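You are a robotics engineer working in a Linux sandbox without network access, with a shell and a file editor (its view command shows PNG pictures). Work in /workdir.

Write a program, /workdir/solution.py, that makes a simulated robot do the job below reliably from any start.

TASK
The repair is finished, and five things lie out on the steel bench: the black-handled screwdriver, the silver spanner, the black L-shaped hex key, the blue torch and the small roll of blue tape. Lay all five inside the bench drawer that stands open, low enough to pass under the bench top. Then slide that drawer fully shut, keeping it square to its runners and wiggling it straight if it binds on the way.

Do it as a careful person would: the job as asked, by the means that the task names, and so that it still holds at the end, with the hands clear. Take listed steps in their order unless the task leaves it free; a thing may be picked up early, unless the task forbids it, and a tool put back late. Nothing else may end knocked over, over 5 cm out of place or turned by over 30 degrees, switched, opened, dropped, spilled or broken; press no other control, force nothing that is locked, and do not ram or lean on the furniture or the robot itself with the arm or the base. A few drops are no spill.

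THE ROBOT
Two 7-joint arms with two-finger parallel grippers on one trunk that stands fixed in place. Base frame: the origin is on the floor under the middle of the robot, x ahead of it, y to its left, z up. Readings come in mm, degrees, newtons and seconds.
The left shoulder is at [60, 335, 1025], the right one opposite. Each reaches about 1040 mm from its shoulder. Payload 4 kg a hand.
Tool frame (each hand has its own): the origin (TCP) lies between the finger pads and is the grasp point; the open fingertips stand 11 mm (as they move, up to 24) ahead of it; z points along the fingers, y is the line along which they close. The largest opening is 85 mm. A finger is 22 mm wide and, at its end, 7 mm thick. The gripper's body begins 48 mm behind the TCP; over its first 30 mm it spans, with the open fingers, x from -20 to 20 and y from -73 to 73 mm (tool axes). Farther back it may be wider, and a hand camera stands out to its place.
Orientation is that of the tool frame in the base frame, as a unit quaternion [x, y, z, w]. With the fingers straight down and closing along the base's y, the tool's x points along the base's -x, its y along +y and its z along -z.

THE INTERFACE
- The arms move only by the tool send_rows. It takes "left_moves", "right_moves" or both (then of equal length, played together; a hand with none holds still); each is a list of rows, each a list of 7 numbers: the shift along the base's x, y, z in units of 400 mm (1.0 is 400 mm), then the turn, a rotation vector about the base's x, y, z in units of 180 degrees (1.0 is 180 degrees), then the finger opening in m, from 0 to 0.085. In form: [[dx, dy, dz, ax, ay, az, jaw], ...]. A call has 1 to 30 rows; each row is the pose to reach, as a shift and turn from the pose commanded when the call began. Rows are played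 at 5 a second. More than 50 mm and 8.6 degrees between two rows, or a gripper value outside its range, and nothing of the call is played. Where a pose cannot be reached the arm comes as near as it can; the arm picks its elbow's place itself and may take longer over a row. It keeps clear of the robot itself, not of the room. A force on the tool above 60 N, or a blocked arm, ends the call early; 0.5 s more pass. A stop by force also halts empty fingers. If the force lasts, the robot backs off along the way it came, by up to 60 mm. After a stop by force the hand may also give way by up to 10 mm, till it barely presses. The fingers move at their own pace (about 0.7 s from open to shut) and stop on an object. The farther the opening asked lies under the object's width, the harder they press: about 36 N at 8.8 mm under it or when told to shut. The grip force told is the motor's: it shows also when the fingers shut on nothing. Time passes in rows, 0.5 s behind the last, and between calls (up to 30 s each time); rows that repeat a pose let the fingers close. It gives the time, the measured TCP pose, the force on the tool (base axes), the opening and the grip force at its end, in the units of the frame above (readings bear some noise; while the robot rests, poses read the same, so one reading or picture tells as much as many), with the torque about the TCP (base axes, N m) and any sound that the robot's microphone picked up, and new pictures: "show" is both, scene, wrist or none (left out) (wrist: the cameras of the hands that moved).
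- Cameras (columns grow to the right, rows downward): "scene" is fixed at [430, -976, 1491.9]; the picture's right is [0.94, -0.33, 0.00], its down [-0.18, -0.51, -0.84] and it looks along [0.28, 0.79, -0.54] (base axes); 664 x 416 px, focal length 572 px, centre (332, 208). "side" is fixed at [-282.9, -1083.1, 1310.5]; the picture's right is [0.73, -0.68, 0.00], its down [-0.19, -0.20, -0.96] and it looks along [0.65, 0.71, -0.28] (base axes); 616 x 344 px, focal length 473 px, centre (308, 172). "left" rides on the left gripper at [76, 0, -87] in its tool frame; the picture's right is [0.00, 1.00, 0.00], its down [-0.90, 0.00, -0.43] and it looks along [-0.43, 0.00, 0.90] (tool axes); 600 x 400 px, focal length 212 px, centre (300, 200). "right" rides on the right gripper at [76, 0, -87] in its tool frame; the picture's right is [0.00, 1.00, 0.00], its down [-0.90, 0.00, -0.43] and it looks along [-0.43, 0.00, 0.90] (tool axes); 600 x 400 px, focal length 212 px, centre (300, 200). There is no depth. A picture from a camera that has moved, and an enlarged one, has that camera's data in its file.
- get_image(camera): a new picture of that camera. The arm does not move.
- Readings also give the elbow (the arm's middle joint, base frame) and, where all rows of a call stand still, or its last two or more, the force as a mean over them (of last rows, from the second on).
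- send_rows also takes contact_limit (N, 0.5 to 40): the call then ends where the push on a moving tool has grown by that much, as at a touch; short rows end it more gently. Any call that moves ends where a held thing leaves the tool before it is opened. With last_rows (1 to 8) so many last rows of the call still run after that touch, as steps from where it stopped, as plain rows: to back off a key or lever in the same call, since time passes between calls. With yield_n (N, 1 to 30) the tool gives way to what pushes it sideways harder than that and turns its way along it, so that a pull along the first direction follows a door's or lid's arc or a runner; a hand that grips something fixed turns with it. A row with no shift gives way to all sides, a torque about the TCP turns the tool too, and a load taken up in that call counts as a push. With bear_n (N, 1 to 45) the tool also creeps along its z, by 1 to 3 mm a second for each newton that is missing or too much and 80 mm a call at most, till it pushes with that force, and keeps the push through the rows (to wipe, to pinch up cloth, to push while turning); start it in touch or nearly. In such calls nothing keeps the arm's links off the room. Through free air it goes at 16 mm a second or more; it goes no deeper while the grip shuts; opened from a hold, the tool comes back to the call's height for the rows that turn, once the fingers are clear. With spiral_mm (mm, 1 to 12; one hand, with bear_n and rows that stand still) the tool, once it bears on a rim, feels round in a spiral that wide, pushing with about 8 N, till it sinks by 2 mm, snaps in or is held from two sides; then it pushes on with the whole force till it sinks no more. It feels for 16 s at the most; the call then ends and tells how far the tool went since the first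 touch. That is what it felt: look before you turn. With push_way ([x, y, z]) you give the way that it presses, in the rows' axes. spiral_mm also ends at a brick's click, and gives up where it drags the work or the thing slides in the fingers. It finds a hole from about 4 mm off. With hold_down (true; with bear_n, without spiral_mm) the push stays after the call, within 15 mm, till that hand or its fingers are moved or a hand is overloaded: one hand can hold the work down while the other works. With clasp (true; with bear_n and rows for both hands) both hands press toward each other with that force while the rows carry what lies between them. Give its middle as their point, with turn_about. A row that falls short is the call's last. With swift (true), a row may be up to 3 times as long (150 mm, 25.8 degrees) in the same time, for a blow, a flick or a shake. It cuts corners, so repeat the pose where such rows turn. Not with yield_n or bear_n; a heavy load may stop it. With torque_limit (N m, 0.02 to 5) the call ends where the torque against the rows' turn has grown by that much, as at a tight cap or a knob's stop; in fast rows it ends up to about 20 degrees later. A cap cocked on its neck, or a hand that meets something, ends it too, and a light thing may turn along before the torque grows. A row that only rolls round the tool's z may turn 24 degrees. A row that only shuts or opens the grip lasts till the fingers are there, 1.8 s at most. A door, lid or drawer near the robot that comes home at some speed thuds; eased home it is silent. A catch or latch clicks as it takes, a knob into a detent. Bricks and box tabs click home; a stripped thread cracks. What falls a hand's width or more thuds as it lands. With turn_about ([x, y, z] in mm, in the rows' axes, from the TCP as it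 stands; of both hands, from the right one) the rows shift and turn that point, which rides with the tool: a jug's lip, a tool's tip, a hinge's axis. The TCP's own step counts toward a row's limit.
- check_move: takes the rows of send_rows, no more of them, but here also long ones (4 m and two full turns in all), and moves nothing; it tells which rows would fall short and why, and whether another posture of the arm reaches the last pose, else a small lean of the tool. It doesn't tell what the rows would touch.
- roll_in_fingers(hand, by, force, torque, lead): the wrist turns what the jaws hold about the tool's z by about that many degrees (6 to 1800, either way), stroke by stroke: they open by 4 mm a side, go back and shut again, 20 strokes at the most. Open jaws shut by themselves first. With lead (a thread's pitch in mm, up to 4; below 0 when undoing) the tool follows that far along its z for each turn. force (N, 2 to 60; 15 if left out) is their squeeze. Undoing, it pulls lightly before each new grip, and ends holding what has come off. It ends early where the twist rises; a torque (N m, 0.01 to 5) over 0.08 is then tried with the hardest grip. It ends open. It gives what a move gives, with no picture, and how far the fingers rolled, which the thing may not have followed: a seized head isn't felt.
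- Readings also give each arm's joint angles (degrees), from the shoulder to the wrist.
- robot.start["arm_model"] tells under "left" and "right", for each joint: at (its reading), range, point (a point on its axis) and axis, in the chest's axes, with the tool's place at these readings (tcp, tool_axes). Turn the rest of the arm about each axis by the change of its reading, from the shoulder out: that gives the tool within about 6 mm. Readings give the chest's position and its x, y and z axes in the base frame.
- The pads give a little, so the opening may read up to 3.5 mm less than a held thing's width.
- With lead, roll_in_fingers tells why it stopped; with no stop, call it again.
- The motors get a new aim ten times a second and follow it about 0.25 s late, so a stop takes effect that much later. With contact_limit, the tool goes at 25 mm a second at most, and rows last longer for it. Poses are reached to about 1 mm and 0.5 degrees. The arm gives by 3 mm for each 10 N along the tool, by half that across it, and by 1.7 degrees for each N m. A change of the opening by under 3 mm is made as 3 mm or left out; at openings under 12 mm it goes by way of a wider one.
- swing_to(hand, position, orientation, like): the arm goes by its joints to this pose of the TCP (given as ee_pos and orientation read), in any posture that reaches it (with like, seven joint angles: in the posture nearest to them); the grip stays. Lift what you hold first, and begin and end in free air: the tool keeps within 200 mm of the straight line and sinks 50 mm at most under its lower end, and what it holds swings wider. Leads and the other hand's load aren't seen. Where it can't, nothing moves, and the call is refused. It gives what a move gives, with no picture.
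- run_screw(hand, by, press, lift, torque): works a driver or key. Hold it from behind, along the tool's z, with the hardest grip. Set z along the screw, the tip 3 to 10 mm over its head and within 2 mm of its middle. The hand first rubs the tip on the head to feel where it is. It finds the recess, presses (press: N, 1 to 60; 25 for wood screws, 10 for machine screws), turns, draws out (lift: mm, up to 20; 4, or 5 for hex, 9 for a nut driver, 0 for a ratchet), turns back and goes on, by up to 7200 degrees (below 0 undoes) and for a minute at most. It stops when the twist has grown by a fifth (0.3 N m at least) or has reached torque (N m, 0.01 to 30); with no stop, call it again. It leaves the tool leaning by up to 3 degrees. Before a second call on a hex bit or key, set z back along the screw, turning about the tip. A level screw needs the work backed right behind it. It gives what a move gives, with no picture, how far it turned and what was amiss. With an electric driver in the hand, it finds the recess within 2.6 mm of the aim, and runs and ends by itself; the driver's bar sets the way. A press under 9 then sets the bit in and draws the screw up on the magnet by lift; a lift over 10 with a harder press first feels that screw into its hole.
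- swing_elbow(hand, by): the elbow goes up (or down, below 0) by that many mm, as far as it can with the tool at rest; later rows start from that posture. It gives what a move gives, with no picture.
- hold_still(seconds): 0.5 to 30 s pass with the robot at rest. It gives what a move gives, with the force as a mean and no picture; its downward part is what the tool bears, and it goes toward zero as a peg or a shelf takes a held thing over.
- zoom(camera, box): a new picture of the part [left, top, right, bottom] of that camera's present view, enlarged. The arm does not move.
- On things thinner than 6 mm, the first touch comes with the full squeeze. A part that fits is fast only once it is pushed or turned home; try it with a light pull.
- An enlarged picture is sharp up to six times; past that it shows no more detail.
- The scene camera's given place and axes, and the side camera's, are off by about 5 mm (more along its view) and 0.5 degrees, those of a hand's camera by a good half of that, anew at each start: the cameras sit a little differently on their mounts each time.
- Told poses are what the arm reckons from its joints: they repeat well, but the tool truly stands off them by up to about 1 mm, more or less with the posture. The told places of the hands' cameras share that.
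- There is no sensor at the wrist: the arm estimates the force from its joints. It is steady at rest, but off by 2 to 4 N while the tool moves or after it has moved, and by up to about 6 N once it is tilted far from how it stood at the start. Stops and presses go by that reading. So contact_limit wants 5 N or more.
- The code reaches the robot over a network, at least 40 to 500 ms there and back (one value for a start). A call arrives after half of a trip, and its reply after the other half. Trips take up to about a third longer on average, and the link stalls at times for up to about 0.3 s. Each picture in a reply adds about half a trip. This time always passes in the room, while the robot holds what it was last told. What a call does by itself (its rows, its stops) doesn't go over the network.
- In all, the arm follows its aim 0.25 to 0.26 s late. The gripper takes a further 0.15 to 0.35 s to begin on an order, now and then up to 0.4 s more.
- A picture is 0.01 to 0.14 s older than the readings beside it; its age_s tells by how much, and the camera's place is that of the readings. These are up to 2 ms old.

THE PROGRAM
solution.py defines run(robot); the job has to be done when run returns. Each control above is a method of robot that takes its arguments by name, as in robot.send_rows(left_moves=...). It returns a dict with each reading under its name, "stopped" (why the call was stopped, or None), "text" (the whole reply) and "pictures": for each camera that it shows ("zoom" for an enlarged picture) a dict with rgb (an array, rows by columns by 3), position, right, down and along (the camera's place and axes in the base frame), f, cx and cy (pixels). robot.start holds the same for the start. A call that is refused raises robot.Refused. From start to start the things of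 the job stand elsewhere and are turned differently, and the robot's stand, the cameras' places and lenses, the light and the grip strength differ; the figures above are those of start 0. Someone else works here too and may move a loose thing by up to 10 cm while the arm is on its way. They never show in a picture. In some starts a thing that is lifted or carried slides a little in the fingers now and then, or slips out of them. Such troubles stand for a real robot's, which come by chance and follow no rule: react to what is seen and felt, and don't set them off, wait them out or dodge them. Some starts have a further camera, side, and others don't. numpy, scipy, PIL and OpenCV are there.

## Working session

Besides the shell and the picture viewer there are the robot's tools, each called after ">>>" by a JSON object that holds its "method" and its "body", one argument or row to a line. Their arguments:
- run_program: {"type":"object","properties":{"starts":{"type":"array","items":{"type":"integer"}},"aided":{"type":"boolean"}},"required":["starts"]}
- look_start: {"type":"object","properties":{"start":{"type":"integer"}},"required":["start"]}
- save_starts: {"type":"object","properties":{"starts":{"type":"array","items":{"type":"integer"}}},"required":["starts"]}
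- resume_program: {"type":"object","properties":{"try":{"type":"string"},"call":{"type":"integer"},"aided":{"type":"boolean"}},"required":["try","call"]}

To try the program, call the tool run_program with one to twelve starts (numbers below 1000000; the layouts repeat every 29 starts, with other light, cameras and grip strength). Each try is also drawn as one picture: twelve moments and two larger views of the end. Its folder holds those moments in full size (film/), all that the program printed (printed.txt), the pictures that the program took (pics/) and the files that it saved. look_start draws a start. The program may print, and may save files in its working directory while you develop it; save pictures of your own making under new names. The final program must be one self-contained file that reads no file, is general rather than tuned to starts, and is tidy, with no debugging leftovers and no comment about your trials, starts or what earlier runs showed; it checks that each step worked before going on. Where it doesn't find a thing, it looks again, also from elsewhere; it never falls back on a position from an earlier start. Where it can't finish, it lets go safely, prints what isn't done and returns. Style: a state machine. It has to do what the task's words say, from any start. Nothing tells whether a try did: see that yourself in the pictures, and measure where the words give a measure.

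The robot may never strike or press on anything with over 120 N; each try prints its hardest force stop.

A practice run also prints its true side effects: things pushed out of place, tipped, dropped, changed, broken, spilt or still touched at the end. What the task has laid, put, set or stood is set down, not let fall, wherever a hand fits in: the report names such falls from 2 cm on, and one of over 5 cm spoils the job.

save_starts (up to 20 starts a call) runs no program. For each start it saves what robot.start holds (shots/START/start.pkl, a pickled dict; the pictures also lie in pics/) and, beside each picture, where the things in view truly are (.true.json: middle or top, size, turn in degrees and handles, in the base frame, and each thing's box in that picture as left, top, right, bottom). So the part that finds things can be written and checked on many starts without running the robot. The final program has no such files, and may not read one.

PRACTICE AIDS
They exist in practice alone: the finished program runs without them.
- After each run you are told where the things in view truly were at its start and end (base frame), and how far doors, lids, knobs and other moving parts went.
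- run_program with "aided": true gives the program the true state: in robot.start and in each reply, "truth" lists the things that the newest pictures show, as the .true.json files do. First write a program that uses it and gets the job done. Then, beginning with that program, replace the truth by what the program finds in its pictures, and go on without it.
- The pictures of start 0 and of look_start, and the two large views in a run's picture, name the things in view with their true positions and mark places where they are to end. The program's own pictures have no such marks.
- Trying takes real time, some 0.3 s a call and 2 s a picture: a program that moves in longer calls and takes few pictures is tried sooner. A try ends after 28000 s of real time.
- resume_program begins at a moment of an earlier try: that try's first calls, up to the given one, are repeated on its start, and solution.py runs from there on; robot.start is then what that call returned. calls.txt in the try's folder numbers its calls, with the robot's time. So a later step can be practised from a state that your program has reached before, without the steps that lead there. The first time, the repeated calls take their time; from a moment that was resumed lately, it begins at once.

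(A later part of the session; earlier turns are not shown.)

```bash
cd /workdir && cat src/p2_model*
```

```text
# ---------------------------------------------------------------- the bench and the five things

TOP_Z, SLAB_UNDER_Z, BENCH_END_Y = 800.0, 760.0, -350.0
FLOOR_Z, WALL_Z, PANEL_Z, HANDLE_Z = 639.0, 733.0, 755.0, 690.0
# Places on the shut drawer along the bench's x; subtract how far it stands open.
HANDLE_X, PANEL_X, PANEL_BACK_X, INSIDE_X = -2.0, 31.0, 49.0, 56.0
INSIDE_HALF, PANEL_HALF, HANDLE_HALF = 215.0, 229.0, 55.0
TYPICAL_OPENING = 260.0
# Parts of the top that belong to trays and other things which must stay as they are: (x from, y from, y to).
CLUTTER = ((505.0, -500.0, -30.0), (520.0, -30.0, 260.0), (538.0, 260.0, 540.0), (445.0, 540.0, 2000.0),
           (255.0, 635.0, 2000.0))
CLUTTER_Z = 915.0


def gap_to_clutter(points, bench):
    x, y, z = bench.into(points).T
    return float(min(np.max([back - x, low - y, y - high, z - CLUTTER_Z], 0).min() for back, low, high in CLUTTER))


class Outline:
    """Edge points of a model: place (complex x + iy), unit normal, height, kind of edge, weight and part."""

    def __init__(self):
        self.groups = []

    def add(self, places, normals, z, kind, weight=1.0):
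        self.groups.append((np.asarray(places), np.asarray(normals), z, kind, weight))

    def add_line(self, a, b, z, weight=1.0, spacing=6.0, kind="any"):
        places = np.linspace(a, b, 1 + int(abs(b - a) / spacing))
        self.add(places, np.full(len(places), 1j * (b - a) / abs(b - a)), z, kind, weight)

    @property
    def total(self):
        return sum(len(places) * weight for places, _, _, _, weight in self.groups if weight > 0)


def bench_outline():
    outline = Outline()
    outline.add_line(2 + 1j * (BENCH_END_Y + 5), 2 + 500j, TOP_Z - 2, 0.7)
    outline.add_line(5 + 1j * (BENCH_END_Y + 1), 450 + 1j * (BENCH_END_Y + 1), TOP_Z - 2, 0.7)
    return outline


def add_side_walls(outline, opening):
    for y in (-INSIDE_HALF - 2, INSIDE_HALF + 2):
        outline.add_line(INSIDE_X - opening + 1j * y, -10 + 1j * y, WALL_Z, 2.0)
    return outline


def add_panel(outline, opening):
    for x in (PANEL_X, PANEL_BACK_X):
        outline.add_line(x - opening - 1j * PANEL_HALF, x - opening + 1j * PANEL_HALF, PANEL_Z)
    return outline


def add_front_wall(outline, opening):
    for x, z in ((PANEL_BACK_X, WALL_Z), (INSIDE_X - 2.0, FLOOR_Z)):
        outline.add_line(x - opening - 1j * INSIDE_HALF, x - opening + 1j * INSIDE_HALF, z)
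    return outline


# A place to take a thing by: its point, the way the thing runs there, its width, the height of its axis,
# and whether it is near enough to the thing's weight to carry it into the drawer.
Hold = namedtuple("Hold", "x y along width height balanced")


class Shape:
    """A thing seen from above, about its own middle with x along its length.

    `parts` are (x from, x to, kind of edge), `holds` come best first, and `ends` are lines past the
    thing's ends where no edge should go on. Leaning fingers ride up over a thing that is `upright_only`.
    The hex key's short arm points to its `side` (1 is left), or `hangs` down by that many mm.
    """

    def __init__(self, name, draw, z, top, blur, parts, holds, turns=(0.0, 180.0), ends=(), upright_only=False,
                 side=0, hangs=0.0):
        self.name, self.z, self.blur, self.holds, self.turns = name, z, blur, holds, turns
        self.flat, self.upright_only, self.side, self.hangs = z < 6.0, upright_only, side, hangs
        canvas = np.zeros((400, 1000), np.uint8)
        draw(Pen(canvas))
        smooth = cv2.GaussianBlur(canvas.astype(np.float32), (0, 0), 4.0)
        slope = -(cv2.Sobel(smooth, cv2.CV_32F, 1, 0) + 1j * cv2.Sobel(smooth, cv2.CV_32F, 0, 1))
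        cols, rows = np.vstack([c[::8, 0] for c in cv2.findContours(canvas, cv2.RETR_LIST, cv2.CHAIN_APPROX_NONE)[0]]).T
        places = Pen.to_mm(cols, rows)
        normals = slope[rows, cols] / np.maximum(np.abs(slope[rows, cols]), 1e-9)
        self.outline = Outline()
        for low, high, kind in parts:
            inside = (places.real >= low) & (places.real < high)
            self.outline.add(places[inside], normals[inside], z, kind)
        for a, b in ends:
            self.outline.add_line(a, b, z, -0.6, 2.0)
        rows, cols = np.nonzero(canvas[::24, ::24])
        body = np.concatenate([places[::2], Pen.to_mm(cols * 24, rows * 24)])
        self.body = np.stack([body.real, body.imag, top(body.real) + 0.0 * body.real], -1)
        self.reach, self.length = float(np.abs(places).max()), float(np.ptp(places.real))


class Pen:
    """Draws in mm on a canvas of four pixels a mm."""

    def __init__(self, canvas):
        self.canvas = canvas

    @staticmethod
    def to_mm(cols, rows):
        return (cols - 500 + 1j * (rows - 200)) / 4.0

    @staticmethod
    def to_pixels(points):
        return np.round(np.array(points, float) * 4 + [500, 200]).astype(np.int32)

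    def profile(self, *stations):
        points = list(stations) + [(x, -half) for x, half in stations[::-1]]
        cv2.fillPoly(self.canvas, [self.to_pixels(points)], 1)

    def disc(self, x, radius, ink=1):
        cv2.circle(self.canvas, tuple(int(v) for v in self.to_pixels((x, 0))), int(radius * 4), ink, -1)

    def stroke(self, points, width, ink=1):
        cv2.polylines(self.canvas, [self.to_pixels(points)], False, ink, int(width * 4))


def draw_screwdriver(pen):
    pen.profile((101, 1), (97, 2.7), (4, 2.7), (4, 10), (0, 13.3), (-10, 13), (-22, 13.8), (-40, 16.6),
                (-84, 17), (-94, 13.5), (-101, 4))


def draw_spanner(pen):
    pen.profile((60, 9.3), (45, 7.6), (0, 6.2), (-66, 5.8))
    pen.disc(72.5, 14.6)
    pen.disc(-75.5, 10.3)
    pen.disc(-75.5, 6.0, 0)
    pen.stroke([(75, 0), (95, 0)], 12.5, 0)


def hex_key(side):
    def draw(pen):
        pen.stroke([(x, y * side) for x, y in ((-44, -15), (35, -15), (41, -12.5), (43.7, -6), (43.7, 15))], 6.2)
    ends = [(-50 + 1j * y * side, -90 + 1j * y * side) for y in (-12, -18)]
    ends += [(52 + 1j * y * side, 80 + 1j * y * side) for y in (-12, -18)]
    return Shape("hex key", draw, 3.0, lambda x: 6.0, 1.2, [(-60, -5, "dark"), (-5, 36, "dark"), (36, 60, "dark")],
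                 [Hold(x, -15.0 * side, 0.0, 6.0, 3.0, True) for x in (8.0, -10.0)]
                 + [Hold(-32.0, -15.0 * side, 0.0, 6.0, 3.0, False), Hold(43.7, 7.0 * side, 90.0, 6.0, 3.0, False)],
                 ends=ends, upright_only=True, side=side)


def hanging_key():
    """The hex key with its bend past the top's edge; it is known by the part of its long arm that is on the top."""
    return Shape("hex key", lambda pen: pen.stroke([(-44, 0), (40, 0)], 6.2), 3.0, lambda x: 6.0, 1.2,
                 [(-60, -20, "dark"), (-20, 8, "dark")], [Hold(x, 0.0, 0.0, 6.0, 3.0, False) for x in (0.0, -15.0)],
                 ends=[(-50 + 1j * y, -75 + 1j * y) for y in (-3, 3)], upright_only=True, hangs=30.0)


def draw_torch(pen):
    pen.profile((83.5, 20), (81, 22), (48, 22), (38, 19), (26, 14.7), (-72, 14.5), (-79, 12), (-83, 4))


def draw_tape(pen):
    pen.disc(0, 30.5)
    pen.disc(0, 19.5, 0)


@lru_cache(maxsize=None)
def shapes():
    """Each thing's name with the shapes it can lie in."""
    screwdriver = Shape("screwdriver", draw_screwdriver, 15.0, lambda x: np.where(x < 5, 32.0, 19.0), 1.3,
                        [(-110, -50, "dark"), (-50, 5, "dark"), (5, 110, "any")],
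                        [Hold(-46.0, 0.0, 0.0, 33.0, 15.5, True), Hold(-62.0, 0.0, 0.0, 34.0, 15.5, True),
                         Hold(-80.0, 0.0, 0.0, 34.0, 15.5, False), Hold(-10.0, 0.0, 0.0, 27.0, 15.0, False)])
    spanner = Shape("spanner", draw_spanner, 4.5, lambda x: 9.0, 1.0,
                    [(-90, -64, "any"), (-64, 0, "any"), (0, 58, "any"), (58, 90, "any")],
                    [Hold(x, 0.0, 0.0, 13.0, 3.5, abs(x) < 30) for x in (6.0, -14.0, 26.0, 42.0, -46.0)],
                    ends=[(94 * s + 1j * y, 129 * s + 1j * y) for s in (-1, 1) for y in (-6.5, 6.5)])
    torch = Shape("torch", draw_torch, 19.0, lambda x: np.interp(x, [-83, 25, 48], [30, 38, 44]), 2.5,
                  [(-90, -30, "blue"), (-30, 30, "blue"), (30, 90, "blue")],
                  [Hold(2.0, 0.0, 0.0, 30.0, 19.0, True), Hold(-18.0, 0.0, 0.0, 30.0, 18.0, True),
                   Hold(-58.0, 0.0, 0.0, 30.0, 15.5, False), Hold(66.0, 0.0, 0.0, 44.0, 22.0, False)])
    tape = Shape("tape", draw_tape, 17.0, lambda x: 19.0, 2.5, [(-40, 0, "blue"), (0, 40, "blue")],
                 [Hold(0.0, 0.0, 0.0, 61.0, 11.0, True)], turns=tuple(np.arange(0.0, 360.0, 15.0)))
    return {"screwdriver": [screwdriver], "spanner": [spanner], "hex key": [hex_key(1), hex_key(-1), hanging_key()],
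            "torch": [torch], "tape": [tape]}


class Thing:
    """A shape that lies at `frame` on a surface of height `level`."""

    def __init__(self, shape, frame, level, score=0.0):
        self.shape, self.frame, self.level, self.score = shape, frame, level, score
        self.slant = 0.0

    @property
    def middle(self):
        return self.frame.out([0.0, 0.0, self.level + self.shape.z])

    @property
    def body(self):
        return self.frame.out(self.shape.body) + self.level * UP
```

```bash
cd /workdir && cat src/p3_vision*
```

```text
# ---------------------------------------------------------------- seeing

# What the open gripper hides in its own camera, as (right, down) over the focal length.
GRIPPER_IN_VIEW = np.array([(-0.49, 0.10), (-0.29, 0.10), (-0.29, 0.38), (-0.26, 0.57), (0.26, 0.57), (0.27, 0.38),
                            (0.27, 0.10), (0.48, 0.10), (0.66, 0.34), (0.98, 0.37), (1.5, 0.72), (1.5, 1.5),
                            (-1.5, 1.5), (-1.5, 0.72), (-0.98, 0.37), (-0.66, 0.34)])
SURE = {"screwdriver": 0.45, "spanner": 0.40, "hex key": 0.70, "torch": 0.55, "tape": 0.50}
FAINT = 0.05
SHADOW_X = -20.0


def project(picture, points):
    offset = np.asarray(points, float) - picture["position"]
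    depth = np.maximum(offset @ picture["along"], 1e-3)
    return (picture["cx"] + picture["f"] * (offset @ picture["right"]) / depth,
            picture["cy"] + picture["f"] * (offset @ picture["down"]) / depth, depth)


def steps_in(values, blur):
    """Gradients as complex numbers, scaled so that a sharp step gives its height; `blur` in cells."""
    values = cv2.GaussianBlur(values, (0, 0), blur)
    return (cv2.Sobel(values, cv2.CV_32F, 1, 0) + 1j * cv2.Sobel(values, cv2.CV_32F, 0, 1)) * (2.5 * blur / 8)


def smoothed(field, blur):
    pairs = cv2.GaussianBlur(np.dstack([field.real, field.imag]), (0, 0), blur)
    return pairs[..., 0] + 1j * pairs[..., 1]


def blueness(rgb):
    return (rgb[..., 2] - rgb[..., 0]) / (rgb[..., 2] + rgb[..., 0] + 30.0)


class Photo:
    """A picture with a record of its pixels that are still free to be explained."""

    def __init__(self, picture, on_hand=True):
        self.picture = picture
        self.rgb = np.asarray(picture["rgb"], np.float32)
        self.free = np.ones(self.rgb.shape[:2], np.uint8)
        if on_hand:
            hidden = GRIPPER_IN_VIEW * picture["f"] + [picture["cx"], picture["cy"]]
            cv2.fillPoly(self.free, [hidden.astype(np.int32)], 0)

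    def shows(self, points):
        """The share of these points that lie on free pixels."""
        cols, rows, _ = project(self.picture, points)
        cols, rows = (np.clip(v, -9, 9999).astype(np.float32)[None] for v in (cols, rows))
        return float(cv2.remap(self.free, cols, rows, cv2.INTER_NEAREST).mean())

    def keep_inside(self, corners):
        """Give up all pixels outside this outline."""
        cols, rows, depth = project(self.picture, np.linspace(corners, np.roll(corners, 1, 0), 20).reshape(-1, 3))
        pixels = np.clip(np.stack([cols, rows], -1)[depth > 20.0], -3000, 3000).astype(np.int32)
        self.free &= cv2.fillConvexPoly(np.zeros_like(self.free), cv2.convexHull(pixels), 1)

    def cover_blue(self):
        blue = blueness(cv2.GaussianBlur(self.rgb, (0, 0), 1.0))
        blue = (blue > np.median(blue[self.free > 0]) + 0.17).astype(np.uint8)
        self.free[cv2.dilate(blue, np.ones((7, 7), np.uint8)) > 0] = 0

    def cover(self, thing):
        body = thing.body
        for points in (body, body * [1, 1, 0] + thing.middle * UP):
            for col, row, depth in zip(*project(self.picture, points)):
                if abs(col) < 9999 and abs(row) < 9999:
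                    cv2.circle(self.free, (int(col), int(row)), int(4.0 * self.picture["f"] / depth) + 1, 0, -1)


class PlanView:
    """A photo redrawn from above, for the plane at height z, over a box (x0, x1, y0, y1) of `frame`."""

    def __init__(self, photo, frame, box, z, cell, blur):
        self.cell, self.blur, self.corner = cell, blur, complex(box[0], box[2])
        xs, ys = np.meshgrid(np.arange(box[0], box[1], cell), np.arange(box[2], box[3], cell))
        cols, rows, depth = project(photo.picture, frame.out(np.stack([xs, ys, np.full_like(xs, z)], -1)))
        cols, rows = (np.clip(v - 0.5, -9, 9999).astype(np.float32) for v in (cols, rows))
        rgb = photo.rgb
        pixels_a_cell = cell * photo.picture["f"] / np.median(depth)
        if 1.3 < pixels_a_cell < 20:
            rgb = cv2.GaussianBlur(rgb, (0, 0), 0.4 * pixels_a_cell)
        self.rgb = cv2.remap(rgb, cols, rows, cv2.INTER_LINEAR, borderMode=cv2.BORDER_REPLICATE)
        self.light = np.log(self.rgb.mean(2) + 15.0)
        self.seen = (cv2.remap(photo.free, cols, rows, cv2.INTER_NEAREST) * (depth > 20)).astype(np.float32)
        self.fields = {}

    def field(self, kind):
        """Edges of dark things, of blue things (both point outward) or of any kind (angle doubled)."""
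        if kind not in self.fields:
            blur = self.blur / self.cell
            if kind == "any":
                squares = smoothed(steps_in(self.light, max(0.6 * blur, 0.8)) ** 2, 0.8 * blur)
                edges = squares / (np.abs(squares) + FAINT ** 2)
            else:
                steps = steps_in(self.light if kind == "dark" else -blueness(self.rgb), blur)
                edges = steps * np.abs(steps) / (np.abs(steps) ** 2 + (0.12 if kind == "dark" else 0.08) ** 2)
            self.fields[kind] = (edges * self.seen).astype(np.complex64)
        return self.fields[kind]

    def sample(self, grid, places):
        cells = (places - self.corner) / self.cell
        cols, rows = (np.atleast_2d(v).astype(np.float32) for v in (cells.real, cells.imag))
        if not np.iscomplexobj(grid):
            return cv2.remap(grid, cols, rows, cv2.INTER_LINEAR)
        pairs = cv2.remap(grid.view(np.float32).reshape(*grid.shape, 2), cols, rows, cv2.INTER_LINEAR)
        return pairs[..., 0] + 1j * pairs[..., 1]


def supports(outline, view_at, poses):
    """For poses (x, y, yaw), how well each group of the outline lies on edges: poses by groups, -1 to 1."""
    poses = np.atleast_2d(poses)
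    shift, turn = (poses[:, 0] + 1j * poses[:, 1])[:, None], np.exp(1j * np.radians(poses[:, 2]))[:, None]
    result = []
    for places, normals, z, kind, _ in outline.groups:
        view = view_at(z)
        wanted = (normals * turn) ** (2 if kind == "any" else 1)
        result.append((view.sample(view.field(kind), shift + turn * places) * np.conj(wanted)).real.mean(1))
    return np.stack(result, -1)


def fit_of(outline, view_at, poses):
    weights = np.array([len(group[0]) * group[4] for group in outline.groups])
    support = supports(outline, view_at, poses)
    return np.where(weights < 0, np.maximum(support, 0.0), support) @ weights / outline.total


def polish(outline, view_at, pose, mm, degrees):
    """The best fitting pose near this one, by ever finer grids."""
    ticks = np.linspace(-1, 1, 7)
    grid = np.stack(np.meshgrid(ticks, ticks, ticks), -1).reshape(-1, 3) * [mm, mm, degrees]
    for scale in (1.0, 0.5, 0.2):
        poses = np.asarray(pose) + scale * grid
        fits = fit_of(outline, view_at, poses)
        pose = poses[np.argmax(fits)]
    return pose, float(fits.max())


def sweep(outline, fields, view, yaws, allowed, keep, apart):
    """The `keep` best poses of the outline anywhere in the view; `fields` maps (z, kind) to edge fields."""
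    height, width = view.seen.shape
    margin = int(max(np.abs(group[0]).max() for group in outline.groups) / view.cell) + 2
    size = (fft.next_fast_len(height + margin), fft.next_fast_len(width + margin))
    spectra = {key: fft.fft2(field, size) for key, field in fields.items()}
    best, best_yaw = np.full((height, width), -1.0, np.float32), np.zeros((height, width))
    for yaw in yaws:
        turn = np.exp(1j * np.radians(yaw))
        kernels = {key: np.zeros(size, np.complex64) for key in fields}
        for places, normals, z, kind, weight in outline.groups:
            if (z, kind) in kernels:
                cells = places * turn / view.cell
                index = (np.round(cells.imag).astype(int) % size[0], np.round(cells.real).astype(int) % size[1])
                np.add.at(kernels[z, kind], index, weight * (normals * turn) ** (2 if kind == "any" else 1))
        fit = fft.ifft2(sum(spectra[key] * np.conj(fft.fft2(kernels[key])) for key in fields)).real[:height, :width]
        best_yaw[fit > best] = yaw
        best = np.maximum(best, fit)
    rows, cols = np.indices(best.shape)
    places = view.corner + (cols + 1j * rows) * view.cell
    best[~allowed(places)] = -np.inf
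    poses = []
    while len(poses) < keep and best.max() > 0:
        peak = np.unravel_index(np.argmax(best), best.shape)
        poses.append((places[peak].real, places[peak].imag, best_yaw[peak]))
        best[np.abs(places - places[peak]) < apart] = -np.inf
    return poses


def darkness(shape, view, pose):
    """0 to 1: whether the shape's dark parts are darker than what lies on each side of them."""
    groups = [group for group in shape.outline.groups if group[3] == "dark"]
    if not groups:
        return 1.0
    turn = np.exp(1j * np.radians(pose[2]))
    places = complex(*pose[:2]) + turn * np.concatenate([group[0] for group in groups])
    normals = turn * np.concatenate([group[1] for group in groups])
    half = shape.holds[0].width / 2
    outside, inside = places + (6.0 + 0.4 * half) * normals, places - min(half, 9.0) * normals
    seen = (view.sample(view.seen, outside) * view.sample(view.seen, inside))[0] > 0.9
    if seen.sum() < 15:
        return 0.0
    contrast = (view.sample(view.light, outside) - view.sample(view.light, inside))[0][seen]
    return float(np.clip((np.percentile(contrast, 30) - 0.04) / 0.16, 0.0, 1.0))


def find_thing(name, photo, frame, box, level, possible):
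    """The best possible match for this thing with its middle in the box of `frame`; its score runs from 0 to 1."""
    best = None
    for shape in shapes()[name]:
        z, pad = level + shape.z, shape.reach + 30.0
        wide = PlanView(photo, frame, np.add(box, [-pad, pad, -pad, pad]), z, 2.0, max(shape.blur, 1.6))
        kinds = {group[3] for group in shape.outline.groups if group[4] > 0}
        yaws = [0.0] if name == "tape" else np.arange(0.0, 360.0, 3.0 if shape.reach > 60 else 5.0)
        candidates = sweep(shape.outline, {(shape.z, kind): wide.field(kind) for kind in kinds}, wide, yaws,
                           lambda p: (p.real >= box[0]) & (p.real <= box[1]) & (p.imag >= box[2]) & (p.imag <= box[3]),
                           4, 12.0)
        for x, y, yaw in candidates:
            near = PlanView(photo, frame, (x - pad, x + pad, y - pad, y + pad), z, 0.7, shape.blur)
            pose, fit = polish(shape.outline, lambda _: near, (x, y, yaw), 3.0, 0.0 if name == "tape" else 3.0)
            if shape.reach > 60:
                turned, turned_fit = polish(shape.outline, lambda _: near, pose + [0, 0, 180], 5.0, 2.0)
                pose, fit = (turned, turned_fit) if turned_fit > fit else (pose, fit)
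            parts = [s for s, group in zip(supports(shape.outline, lambda _: near, pose)[0], shape.outline.groups)
                     if group[4] > 0]
            thing = Thing(shape, frame.shifted(*pose), level, (0.7 * fit + 0.3 * min(parts)) * darkness(shape, near, pose))
            if (best is None or thing.score > best.score) and possible(thing):
                best = thing
    return best


def find_things(names, picture, frame, box, level, possible, window=None):
    """The best match for each name, seen through the window if there is one.

    The plainest things come first and claim their pixels.
    """
    photo, whole, found = Photo(picture), Photo(picture), {}
    if window is not None:
        photo.keep_inside(window)
        whole.keep_inside(window)
    for name in ("torch", "tape", "screwdriver", "hex key", "spanner"):
        if name == "screwdriver":
            photo.cover_blue()
        thing = find_thing(name, photo, frame, box, level, possible) if name in names else None
        if thing is None:
            continue
        if name in ("screwdriver", "hex key") and thing.score > SURE[name] - 0.1:
            photo.cover(thing)
        sight = thing.middle - picture["position"]
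        thing.slant = float(np.degrees(np.arctan2(np.hypot(*sight[:2]), -sight[2])))
        if whole.shows(thing.body) > 0.7 and thing.slant < 58.0:
            found[name] = thing
    return found


def guess_benches(pictures):
    """Likely places of the bench with its drawer open, from all pictures together; the likeliest first."""
    outline = add_panel(add_side_walls(bench_outline(), TYPICAL_OPENING), TYPICAL_OPENING)
    fields = {}
    for z in (TOP_Z - 2, PANEL_Z, WALL_Z):
        total = 0.0
        for name, picture in pictures.items():
            view = PlanView(Photo(picture, name in HANDS), Frame(0, 0, 0), (-300, 1400, -1300, 1300), z, 4.0, 4.0)
            total = total + view.field("any")
        fields[z, "any"] = smoothed(total, 1.2)[::2, ::2]
    view.cell, view.seen = 8.0, view.seen[::2, ::2]
    poses = sweep(outline, fields, view, np.arange(-90.0, 90.1, 1.5),
                  lambda p: (np.abs(p) > 350) & (np.abs(p) < 1000) & (p.real > 0), 3, 60.0)
    return [Frame(*pose) for pose in poses]


def fit_bench(picture, bench, mm):
    """From a hand's picture over the drawer: the bench's frame, how far the drawer is open, and the fit."""
    photo = Photo(picture)
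    views = {z: PlanView(photo, bench, (-360, 480, -420, 540), z, 1.2, 1.8)
             for z in (TOP_Z - 2, SLAB_UNDER_Z, PANEL_Z, WALL_Z, FLOOR_Z)}
    outline = add_side_walls(bench_outline(), TYPICAL_OPENING - 60.0)
    outline.add_line(1 - 220j, 1 + 220j, SLAB_UNDER_Z, 0.7)
    outline.add_line(2 + 250j, 2 - 250j, TOP_Z - 2, 1.0, kind="dark")
    ticks, turns = np.arange(-mm, mm + 1, 2.5), np.arange(-3.0, 3.1, 0.5)
    poses = np.stack(np.meshgrid(ticks, ticks, turns), -1).reshape(-1, 3)
    pose, _ = polish(outline, views.get, poses[np.argmax(fit_of(outline, views.get, poses))], 2.5, 0.5)
    openings = np.arange(120.0, 345.0)
    slid = np.outer(openings, [-np.cos(np.radians(pose[2])), -np.sin(np.radians(pose[2])), 0.0])
    front = add_front_wall(add_panel(Outline(), 0.0), 0.0)
    opening = float(openings[np.argmax(fit_of(front, views.get, pose + slid))])
    pose, _ = polish(add_panel(outline, opening), views.get, pose, 1.5, 0.6)
    support = supports(outline, views.get, pose)[0]
    return bench.shifted(*pose), opening, float(min(support[0], support[2:4].mean(), support[5], support[6:].mean()))


def refit(thing, picture):
    """A thing fitted again near its place, by the part of it that shows; its score is per visible edge."""
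    shape, pad = thing.shape, thing.shape.reach + 30.0
    photo = Photo(picture)
    view = PlanView(photo, thing.frame, (-pad, pad, -pad, pad), thing.level + shape.z, 0.6, shape.blur)
    pose, fit = polish(shape.outline, lambda _: view, (0, 0, 0), 4.5, 0.0 if shape.name == "tape" else 1.5)
    places = np.concatenate([group[0] for group in shape.outline.groups if group[4] > 0])
    visible = float(view.sample(view.seen, places).mean())
    return Thing(shape, thing.frame.shifted(*pose), thing.level, fit / max(visible, 0.3))


def find_on_top(names, picture, bench, box):
    """The best matches among those that could rest there: mostly over the top, and not in the trays."""
    def possible(thing):
        x, y, _ = bench.into(thing.body).T
        inside = np.minimum(x, y - BENCH_END_Y)
        if thing.shape.hangs and inside[np.argmax(thing.shape.body[:, 0])] > 2.0:
            return False
        return (inside > 4.0).mean() > 0.55 and gap_to_clutter(thing.middle[None], bench) > 0.0

    return find_things(names, picture, bench, box, TOP_Z, possible)


def find_in_drawer(names, picture, bench, rise=0.0):
    """The best matches within the drawer's walls, `rise` over its floor and out of the top's shadow."""
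    front, side = INSIDE_X - bench.opening, INSIDE_HALF - 3.0
    window = bench.out([(x, y, FLOOR_Z) for x, y in ((front + 2.0, side + 25.0), (SHADOW_X, side + 25.0),
                                                     (SHADOW_X, -side - 25.0), (front + 2.0, -side - 25.0))])

    def possible(thing):
        x, y, _ = bench.into(thing.body).T
        return not thing.shape.hangs and x.min() > front - 10.0 and np.abs(y).max() < INSIDE_HALF + 10.0

    return find_things(names, picture, bench, (front + 5.0, SHADOW_X, -side, side), FLOOR_Z + rise, possible, window)
```

```bash
cd /workdir && cat src/p4_plan*
```

```text
# ---------------------------------------------------------------- planning

STAND_OFF = 45.0
LOW_LIFT, HIGH_LIFT, LIFT_MARGIN = 14.0, 64.0, 20.0
ROOMY = 7.0
DETOUR = 90.0
RIGHTING_ROLL, HANGING_X = 50.0, 28.0
# The thick, long things share a row along the drawer's front; the others share one by the bench.
ROWS = (("screwdriver", "torch"), ("spanner", "hex key", "tape"))


def gap_to_things(points, things):
    """The least room between these points and the things, over them or beside them."""
    gap = 99.0
    for thing in things:
        body = thing.body
        near = points[(points[:, 2] < body[:, 2].max() + 30.0)
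                      & (np.hypot(*(points - thing.middle)[:, :2].T) < thing.shape.reach + 30.0)]
        if len(near):
            gap = min(gap, np.maximum(cdist(near[:, :2], body[:, :2]), near[:, 2:] - body[:, 2]).min())
    return float(gap)


def gaps_in_drawer(local, opening, spots):
    """For points (bench axes) let straight down at each spot (x, y): the least room to slab, panel and walls."""
    gaps = np.full(len(spots), 99.0)
    for axis, sign, limit, top in ((0, 1, 0.0, TOP_Z), (0, -1, opening - PANEL_BACK_X, PANEL_Z),
                                   (0, -1, opening - INSIDE_X, WALL_Z), (1, 1, INSIDE_HALF, WALL_Z),
                                   (1, -1, INSIDE_HALF, WALL_Z)):
        low = local[local[:, 2] < top + 8.0]
        if len(low):
            gaps = np.minimum(gaps, limit - (sign * low[:, axis]).max() - sign * spots[:, axis])
    return gaps


def hand_at(position, axes, opening):
    fingers, body = hand_points(float(np.round(opening)))
    return fingers @ axes.T + position, body @ axes.T + position


class Grip:
    """One way for one arm to take a thing, as deep as the surface under it allows."""

    def __init__(self, arm, thing, hold, turn, pitch, roll, play):
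        self.arm, self.thing, self.hold, self.turn, self.pitch, self.roll = arm, thing, hold, turn, pitch, roll
        self.opening = min(85.0, hold.width + 2 * play)
        self.axes = tool_down(thing.frame.yaw + hold.along + turn, pitch, roll)
        across, sideways, sinking = np.abs(self.axes[2])
        room = hold.height - (0.4 if thing.shape.flat else 2.5) - 10.0 * across
        self.ahead = max([5.0] + [tip_reach(w) - (room - (w / 2 + 7.0) * sideways) / sinking
                                  for w in (hold.width, self.opening)])
        self.depth = tip_reach(hold.width) - self.ahead + 10.0 * across
        self.position = thing.frame.out([hold.x, hold.y, thing.level + hold.height]) - self.ahead * self.axes[:, 2]
        self.on_top = self.position + (TOP_Z - thing.level) * UP
        self.above = self.on_top - STAND_OFF * self.axes[:, 2]
        self.firm = hold.balanced and abs(pitch) <= 20.0 and (thing.shape.flat or self.depth > 6.5)
        self.end_roll, self.end_height = 0.0 if self.firm else roll, hold.height
        self.gap = self.cost = 0.0

    def carrying(self, frame, level):
        """The tool's pose when the thing, so held, lies at `frame`; a firm grip is set straight on the way."""
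        axes = tool_down(frame.yaw + self.hold.along + self.turn, self.pitch, self.end_roll)
        return frame.out([self.hold.x, self.hold.y, level + self.end_height]) - self.ahead * axes[:, 2], axes

    def roll_to(self, side):
        """Have the hand roll on the way, so that a hanging key's short arm comes down on this side."""
        self.end_roll, self.end_height = RIGHTING_ROLL * side * np.cos(np.radians(self.turn)), 16.0

    def swept(self, stops):
        """Points that the hand and the underside of the held thing pass on the way through these poses."""
        underside = self.thing.body * [1, 1, 0] + self.thing.level * UP
        local = np.vstack([(underside - self.position) @ self.axes, *hand_points(self.hold.width)])
        poses = [pose for a, b in zip(stops, stops[1:]) for pose in self.arm.path(a, b, 20.0, 10.0)]
        return np.vstack([local @ axes.T + position for position, axes in stops[:1] + poses])

    @property
    def key(self):
        return self.thing.shape.name, self.hold.x, self.turn

    @property
    def release(self):
        return min(85.0, self.hold.width + 11.0)


def plan_grips(thing, arms, others, bench, misses):
    """Yield the grips that are in reach and clear of everything, the best first."""
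    shape, options = thing.shape, []
    rolls = (0,) if shape.name == "tape" else (0, 4, -4, 8, -8) if shape.flat else range(-24, 25, 6)
    leans = [(0, 0)] if shape.upright_only else product((0, 10, -10, 20, 30, 40, 50, 58), rolls)
    for (rank, hold), turn, (pitch, roll) in product(enumerate(shape.holds), shape.turns, leans):
        for play in (12.0, 7.0):
            grip = Grip(None, thing, hold, turn, pitch, roll, play)
            if grip.depth < (-0.5 if shape.flat else 2.5):
                continue
            for arm in arms:
                stretch = max(arm.stretch(grip.position, grip.axes), arm.stretch(grip.above, grip.axes))
                if stretch < 730.0:
                    cost = (8.0 * rank + 0.7 * abs(pitch) + (2.5 if shape.flat else 1.2) * abs(roll) + 3.0 * (12.0 - play)
                            + 0.4 * max(stretch - 705.0, 0.0) + 0.01 * stretch + 15.0 * (not grip.firm)
                            + abs(arm.spin(grip.position, grip.axes)) / 30.0 + 3.0 * arms.index(arm)
                            + 6.0 * misses[grip.key])
                    options.append((cost, arm, (hold, turn, pitch, roll, play)))
    tight = []
    for cost, arm, choice in sorted(options, key=lambda option: option[0]):
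        grip = Grip(arm, thing, *choice)
        grip.cost = cost
        if not (arm.reaches(grip.position, grip.axes, 730.0) and arm.reaches(grip.above, grip.axes, 730.0)):
            continue
        fingers, body = hand_at(grip.position, grip.axes, grip.opening)
        if body[:, 2].min() < thing.level + 8.0 or gap_to_things(body, [thing]) < 4.0:
            continue
        points = np.vstack([fingers, body, fingers - 20.0 * grip.axes[:, 2]])
        if thing.level < TOP_Z:
            fixed = gaps_in_drawer(bench.into(points), bench.opening, np.zeros((1, 2)))[0] - 3.0
        else:
            fixed = gap_to_clutter(points, bench)
        grip.gap = min(gap_to_things(points, others), fixed)
        if grip.gap >= ROOMY:
            yield grip
        elif fixed > 2.0 and grip.gap > 0.5:
            tight.append(grip)
    yield from sorted(tight, key=lambda g: -g.gap)


def shares_of_row(name, laid, lying, arms, bench):
    """For each order of the things in this one's row: (its y, how ill that order suits the others)."""
    shares = []
    for order in permutations(next(row for row in ROWS if name in row)):
        lengths = np.array([shapes()[other][0].length for other in order])
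        gap = (2 * INSIDE_HALF - lengths.sum()) / (len(order) + 1.6)
        ys = dict(zip(order, -INSIDE_HALF + np.cumsum(lengths + gap) + 0.3 * gap - lengths / 2))
        cost = 0.0
        for other in set(order) - {name}:
            if other in laid:
                cost += 0.6 * max(abs(bench.into(laid[other].middle)[1] - ys[other]) - 15.0, 0.0)
            elif other in lying:
                arm = min(arms, key=lambda a: np.linalg.norm(lying[other].middle - a.shoulder))
                cost += 0.1 * max(np.hypot(*(bench.out([-90.0, ys[other], 0.0]) - arm.shoulder)[:2]) - 620.0, 0.0)
        shares.append((ys[name], cost))
    return np.array(shares)


def crowding_at(local, spots, laid, bench):
    """For points (bench axes) put at each spot (x, y): a cost for touching things in the drawer, thick ones most."""
    costs = np.zeros(len(spots))
    for thing in laid:
        body = bench.into(thing.body)
        low = local[local[:, 2] < body[:, 2].max() + 5.0]
        low = np.unique(np.round(low[:, :2] / 4.0), axis=0) * 2.0
        free = np.ones((400, 400), np.uint8)
        for x, y in body[:, :2] / 2.0 + 200.0:
            cv2.circle(free, (int(y), int(x)), 1, 0, -1)
        room = 2.0 * cv2.distanceTransform(free, cv2.DIST_L2, 3)
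        cells = np.clip((spots[:, None] / 2.0 + low + 200.0).astype(int), 0, 399)
        gaps = room[cells[..., 0], cells[..., 1]].min(1)
        costs += (4.0 if thing.shape.flat else 12.0) * np.maximum(8.0 - gaps, 0.0) ** 1.5
    return costs


def plan_slot(grip, laid, lying, arms, bench, shunned=()):
    """Where in the drawer the thing, so held, can be let straight down: (cost, a Thing there), or None."""
    shape = grip.thing.shape
    shares = shares_of_row(shape.name, laid, lying, arms, bench)
    row_x = INSIDE_X - bench.opening + 70.0 if shape.name in ROWS[0] else -60.0
    grid = np.meshgrid(np.arange(-bench.opening, -30.0, 3.0), np.arange(-192.0, 193.0, 6.0))
    everywhere = np.stack(grid, -1).reshape(-1, 2)
    options = []
    for yaw in np.arange(-180.0, 180.0, 15.0):
        frame = Frame(0.0, 0.0, yaw - grip.hold.along - grip.turn)
        position, axes = grip.carrying(frame, FLOOR_Z)
        body = Thing(shape, frame, FLOOR_Z).body
        hand = np.vstack(hand_at(position, axes, grip.release))
        gaps = np.minimum(gaps_in_drawer(hand, bench.opening, everywhere),
                          gaps_in_drawer(body, bench.opening, everywhere) - 3.0)
        spots, gaps = everywhere[gaps > 5.0], gaps[gaps > 5.0]
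        crowding = crowding_at(np.vstack([hand, body * [1, 1, 0] + FLOOR_Z * UP]), spots, laid.values(), bench)
        off_row, off_share = np.abs(spots[:, 0] + position[0] - row_x), np.abs(spots[:, 1:] - shares[:, 0])
        costs = (0.5 * off_row + 3.0 * np.maximum(off_row - 28.0, 0.0)
                 + (0.4 * off_share + 1.2 * np.maximum(off_share - 18.0, 0.0) + shares[:, 1]).min(1, initial=999.0)
                 + 6.0 * np.maximum(10.0 - gaps, 0.0) + crowding
                 + (0.05 if shape.name == "tape" else 0.7) * abs(abs(yaw) - 90.0))
        for spot in shunned:
            costs += 60.0 * (np.hypot(*(spots - spot).T) < 30.0)
        options += zip(costs, spots, [frame.yaw] * len(spots))
    best = None
    for cost, spot, yaw in sorted(options, key=lambda option: option[0]):
        if best is not None and cost >= best[0]:
            break
        frame = bench.shifted(*spot, yaw)
        position, axes = grip.carrying(frame, FLOOR_Z)
        if all(grip.arm.reaches(position + rise * UP, axes) for rise in (TOP_Z + HIGH_LIFT - FLOOR_Z, 0.0)):
            cost += abs(grip.arm.spin(position, axes)) / 40.0
            if best is None or cost < best[0]:
                best = cost, Thing(shape, frame, FLOOR_Z)
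    return best


def places_nearer(grip, bench, turns=(0, 25, -25, 50, -50)):
    """Yield places on the top for the held thing: those within an upright grip's reach and near by first."""
    thing, arm = grip.thing, grip.arm
    options = []
    for x, y, turn in product(np.arange(50.0, 400.0, 20.0), np.arange(-290.0, 500.0, 20.0), turns):
        middle = bench.out([x, y, 0.0])
        out = np.hypot(*(middle - arm.shoulder)[:2])
        way = np.linalg.norm(middle - thing.frame.origin)
        if way > 30.0 and out < max(np.hypot(*(thing.middle - arm.shoulder)[:2]) - 30.0, 690.0):
            options.append((way + 3.0 * max(out - 690.0, 0.0) + 0.7 * abs(turn), middle, turn))
    for _, middle, turn in sorted(options, key=lambda option: option[0])[:1500]:
        place = Thing(thing.shape, Frame(*middle[:2], thing.frame.yaw + turn), TOP_Z)
        x, y, _ = bench.into(place.body).T
        if min(x.min(), y.min() - BENCH_END_Y) > 12.0 + thing.shape.hangs and gap_to_clutter(place.body, bench) > 40.0:
            yield place


def places_at_edge(grip, bench):
    """Places over the drawer where a key lies with its bend past the top's edge, the nearest first."""
    places = [Thing(grip.thing.shape, bench.shifted(HANGING_X, y, 180.0), TOP_Z) for y in range(-160, 161, 20)]
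    return sorted(places, key=lambda place: np.linalg.norm(place.middle - grip.thing.middle))


def first_clear(grip, places, others, bench):
    """The first of these places to which the held thing can be brought low over the top; or None."""
    def is_free(place):
        position, axes = grip.carrying(place.frame, TOP_Z)
        points = np.vstack([*hand_at(position, axes, grip.opening), place.body * [1, 1, 0] + TOP_Z * UP])
        return (grip.arm.reaches(position, axes) and gap_to_things(points, others) > 22.0
                and gap_to_clutter(points, bench) > 7.0)

    for place in islice(filter(is_free, places), 60):
        swept = grip.swept([(grip.on_top, grip.axes), grip.carrying(place.frame, TOP_Z)])
        if gap_to_things(swept, others) > ROOMY and gap_to_clutter(swept, bench) > 2.0:
            return place
    return None


def plan_righting(thing, side, arms, others, bench, misses):
    """A grip and a place that help a hex key back onto the side it lay on; or None.

    A key that has flipped over is laid with its bend past the top's edge, where its short arm swings down.
    A key that hangs so is rolled toward its proper side and laid on the top.
    """
    for grip in islice(plan_grips(thing, arms, others, bench, misses), 16):
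        if thing.shape.hangs:
            grip.roll_to(side)
            places = places_nearer(grip, bench, range(-150, 181, 30))
        else:
            places = places_at_edge(grip, bench) if grip.firm else []
        place = first_clear(grip, places, others, bench)
        if place is not None:
            return grip, place
    return None


class Rake:
    """One way to draw a thing toward an arm, with the fingertips set down behind it."""

    def __init__(self, arm, thing, hold, direction, pitch, opening):
        self.arm, self.thing, self.opening, self.pitch = arm, thing, opening, pitch
        self.axes = tool_down(direction, pitch)
        self.line = Frame(*thing.frame.out([hold.x, hold.y, 0.0])[:2], direction)
        body = self.line.into(thing.body)
        self.touched = [body[np.abs(body[:, 1] - side * (opening / 2 + 3.5)) < 5.0] for side in (1, -1)]
        self.position = self.above = None
        self.gap = 0.0

    def set_behind(self):
        """Find the nearest place behind the thing where the hand comes down clear of it. True if it is in reach."""
        touched = np.vstack(self.touched)
        height = 0.3 if self.thing.shape.flat else 0.5 * (touched[:, 2].min() - TOP_Z)
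        corner = tip_reach(self.opening) * self.axes[:, 2] - 11.0 * self.axes[:, 0]
        for behind in np.arange(6.0, 70.0, 4.0):
            self.position = self.line.out([touched[:, 0].max() + behind, 0.0, TOP_Z + height]) - corner
            self.above = self.position + STAND_OFF * UP
            if not all(self.arm.reaches(position, self.axes, 731.0) for position in (self.position, self.above)):
                return False
            if gap_to_things(np.vstack(hand_at(self.position, self.axes, self.opening)), [self.thing]) > 4.5:
                return True
        return False


def plan_rake(thing, arms, others, bench):
    """A rake for a thing that no grip reaches, and about where it will leave the thing; or None."""
    options = []
    for arm, hold, veer, pitch, opening in product(arms, thing.shape.holds, range(-45, 46, 15),
                                                   (10, 20, 30, 40, 50, 58, 65), (60.0, 20.0, 0.0)):
        rake = Rake(arm, thing, hold, heading(thing.middle - arm.shoulder) + veer, pitch, opening)
        if not (all(len(part) for part in rake.touched) and rake.set_behind()):
            continue
        hand = np.vstack(hand_at(rake.position, rake.axes, opening))
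        if hand[:, 2].min() < TOP_Z - 1.0 or gap_to_clutter(hand, bench) < 3.0:
            continue
        if gap_to_things(hand, others) < 4.0:
            continue
        askew = abs(rake.touched[0][:, 0].max() - rake.touched[1][:, 0].max()) / (opening + 7.0)
        for pull in (130.0, 90.0, 60.0, 35.0):
            way = -pull * rake.line.axes[:, 0]
            place = Thing(thing.shape, Frame(*(thing.frame.origin + way)[:2], thing.frame.yaw), TOP_Z)
            x, y, _ = bench.into(place.middle)
            if min(x, y - BENCH_END_Y) > 30.0 + 0.3 * pull:
                swept = np.vstack([points + k * way for points in (hand, thing.body) for k in np.linspace(0, 1, 5)])
                gap = gap_to_things(swept, others)
                cost = (40.0 * askew + 0.3 * (pitch + abs(veer) - opening - pull) + 50.0 * (gap < ROOMY)
                        + 0.5 * abs(hold.x - thing.shape.holds[0].x))
                options.append((cost, rake, place, gap))
    if not options:
        return None
    _, rake, place, rake.gap = min(options, key=lambda option: option[0])
    return rake, place


def plan_move(name, lying, laid, arms, bench, misses):
    """The best grip for this thing, or failing that a rake, and the place it goes to; or None.

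    The place is in the drawer or, for a thing that lies too far off for a firm grip, nearer on the top.
    """
    others = [thing for other, thing in lying.items() if other != name]
    best, tried, near_enough = (np.inf, None, None), set(), False
    for grip in islice(plan_grips(lying[name], arms, others, bench, misses), 200):
        if best[1] is not None and (grip.gap < ROOMY or grip.cost + 30.0 >= best[0]):
            break
        kind = grip.arm.name, grip.hold, grip.pitch, grip.firm, grip.turn if name != "tape" else 0.0
        if kind in tried:
            continue
        tried.add(kind)
        slot = plan_slot(grip, laid, lying, arms, bench) if grip.firm else None
        if slot is not None and grip.cost + slot[0] < best[0]:
            best = grip.cost + slot[0], grip, slot[1]
        near_enough |= slot is not None and grip.pitch <= 0
        if grip.cost + DETOUR < best[0] and not near_enough and (grip.pitch > 0 or not grip.firm):
            place = first_clear(grip, places_nearer(grip, bench), others, bench)
            best = best if place is None else (grip.cost + DETOUR, grip, place)
    return best[1:] if best[1] is not None else plan_rake(lying[name], arms, others, bench)


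def plan_look(target, distance, yaws, arms):
    """(arm, position, axes) that shows the target well from about this far and as upright as can be; or None."""
    sight = CAMERA_IN_TOOL + distance * np.array([-0.2, 0.0, 0.98])
    options = []
    for (rank, arm), (order, yaw), lean in product(enumerate(arms), enumerate(yaws), range(0, 51, 5)):
        outward = rot_z(heading(target - arm.shoulder)) @ [0.0, -np.radians(lean), 0.0]
        axes = Rotation.from_rotvec(outward).as_matrix() @ tool_down(yaw)
        position = target - axes @ sight
        if position[2] > TOP_Z + 85.0 and arm.reaches(position, axes):
            options.append((lean + 12.0 * rank + 8.0 * order, arm, position, axes))
    return min(options, key=lambda option: option[0])[1:] if options else None


def plan_carry(grip, place, others, bench):
    """Poses from the grip to over the place: off the top's edges, and no higher than the things on the way ask."""
    start, (end, end_axes) = grip.on_top, grip.carrying(place.frame, TOP_Z)
    stops, lift = [(start, grip.axes), (end, end_axes)], LOW_LIFT + grip.thing.shape.hangs
    if place.level == FLOOR_Z:
        inward = bench.out(np.maximum(bench.into(start), [100.0, BENCH_END_Y + 90.0, 0.0]))
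        ys = np.linspace(*np.clip(bench.into([end, grip.arm.shoulder])[:, 1], -130.0, 130.0), 7)
        before_drawer = max((grip.arm.pulled_in(bench.out([100.0, y, end[2] + LOW_LIFT]), end_axes) - LOW_LIFT * UP
                             for y in ys), key=lambda position: min(bench.into(position)[0], 90.0))
        stops[1:1] = [(inward, grip.axes)] if np.linalg.norm(inward - start) > 15.0 else []
        stops[-1:-1] = [(before_drawer, grip.axes), (before_drawer, end_axes)]
        swept = grip.swept([(grip.arm.pulled_in(position, axes, 724.0), axes) for position, axes in stops])
        while lift < HIGH_LIFT and gap_to_things(swept + lift * UP, others) < LIFT_MARGIN:
            lift += 10.0
    return [(grip.arm.pulled_in(position + lift * UP, axes, 730.0 if k == 0 else 724.0), axes)
            for k, (position, axes) in enumerate(stops)]


def panel_pose(bench, side, opening):
    """The tool holding the drawer's front by the middle of its top edge."""
    return bench.out([PANEL_X + 12.0 - opening, 0.0, PANEL_Z - 15.0]), bench.axes @ tool_down(90.0 * side)


def handle_pose(bench, side, opening):
    """The tool holding the handle's bar in its fingertips; it leans back farther as it nears the bench."""
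    axes = bench.axes @ tool_down(90.0 * side, 0.0, -side * np.interp(opening, [60.0, 130.0], [55.0, 35.0]))
    return bench.out([HANDLE_X - opening, 0.0, HANDLE_Z]) - 12.0 * axes[:, 2], axes


def plan_pushes(pose_of, bench, arms, goal):
    """Each (arm, its pose for an opening) that can slide the drawer to the opening `goal`, the easiest first."""
    options = []
    for (rank, arm), side in product(enumerate(arms), (1, -1)):
        poses = [pose_of(bench, side, opening) for opening in np.linspace(bench.opening, goal, 5)]
        if all(arm.reaches(*pose) for pose in poses):
            strain = max(np.abs(arm.joints(*pose)[[0, 5, 6]] * [1.0, 1.0, 0.6]).max() for pose in poses)
            options.append((strain + 10.0 * rank, arm, partial(pose_of, bench, side)))
    return [option[1:] for option in sorted(options, key=lambda option: option[0])]


class Bench(Frame):
    """The bench's frame, with how far its drawer stands open."""

    def __init__(self, frame, opening):
        super().__init__(*frame.origin[:2], frame.yaw)
        self.opening = opening
```

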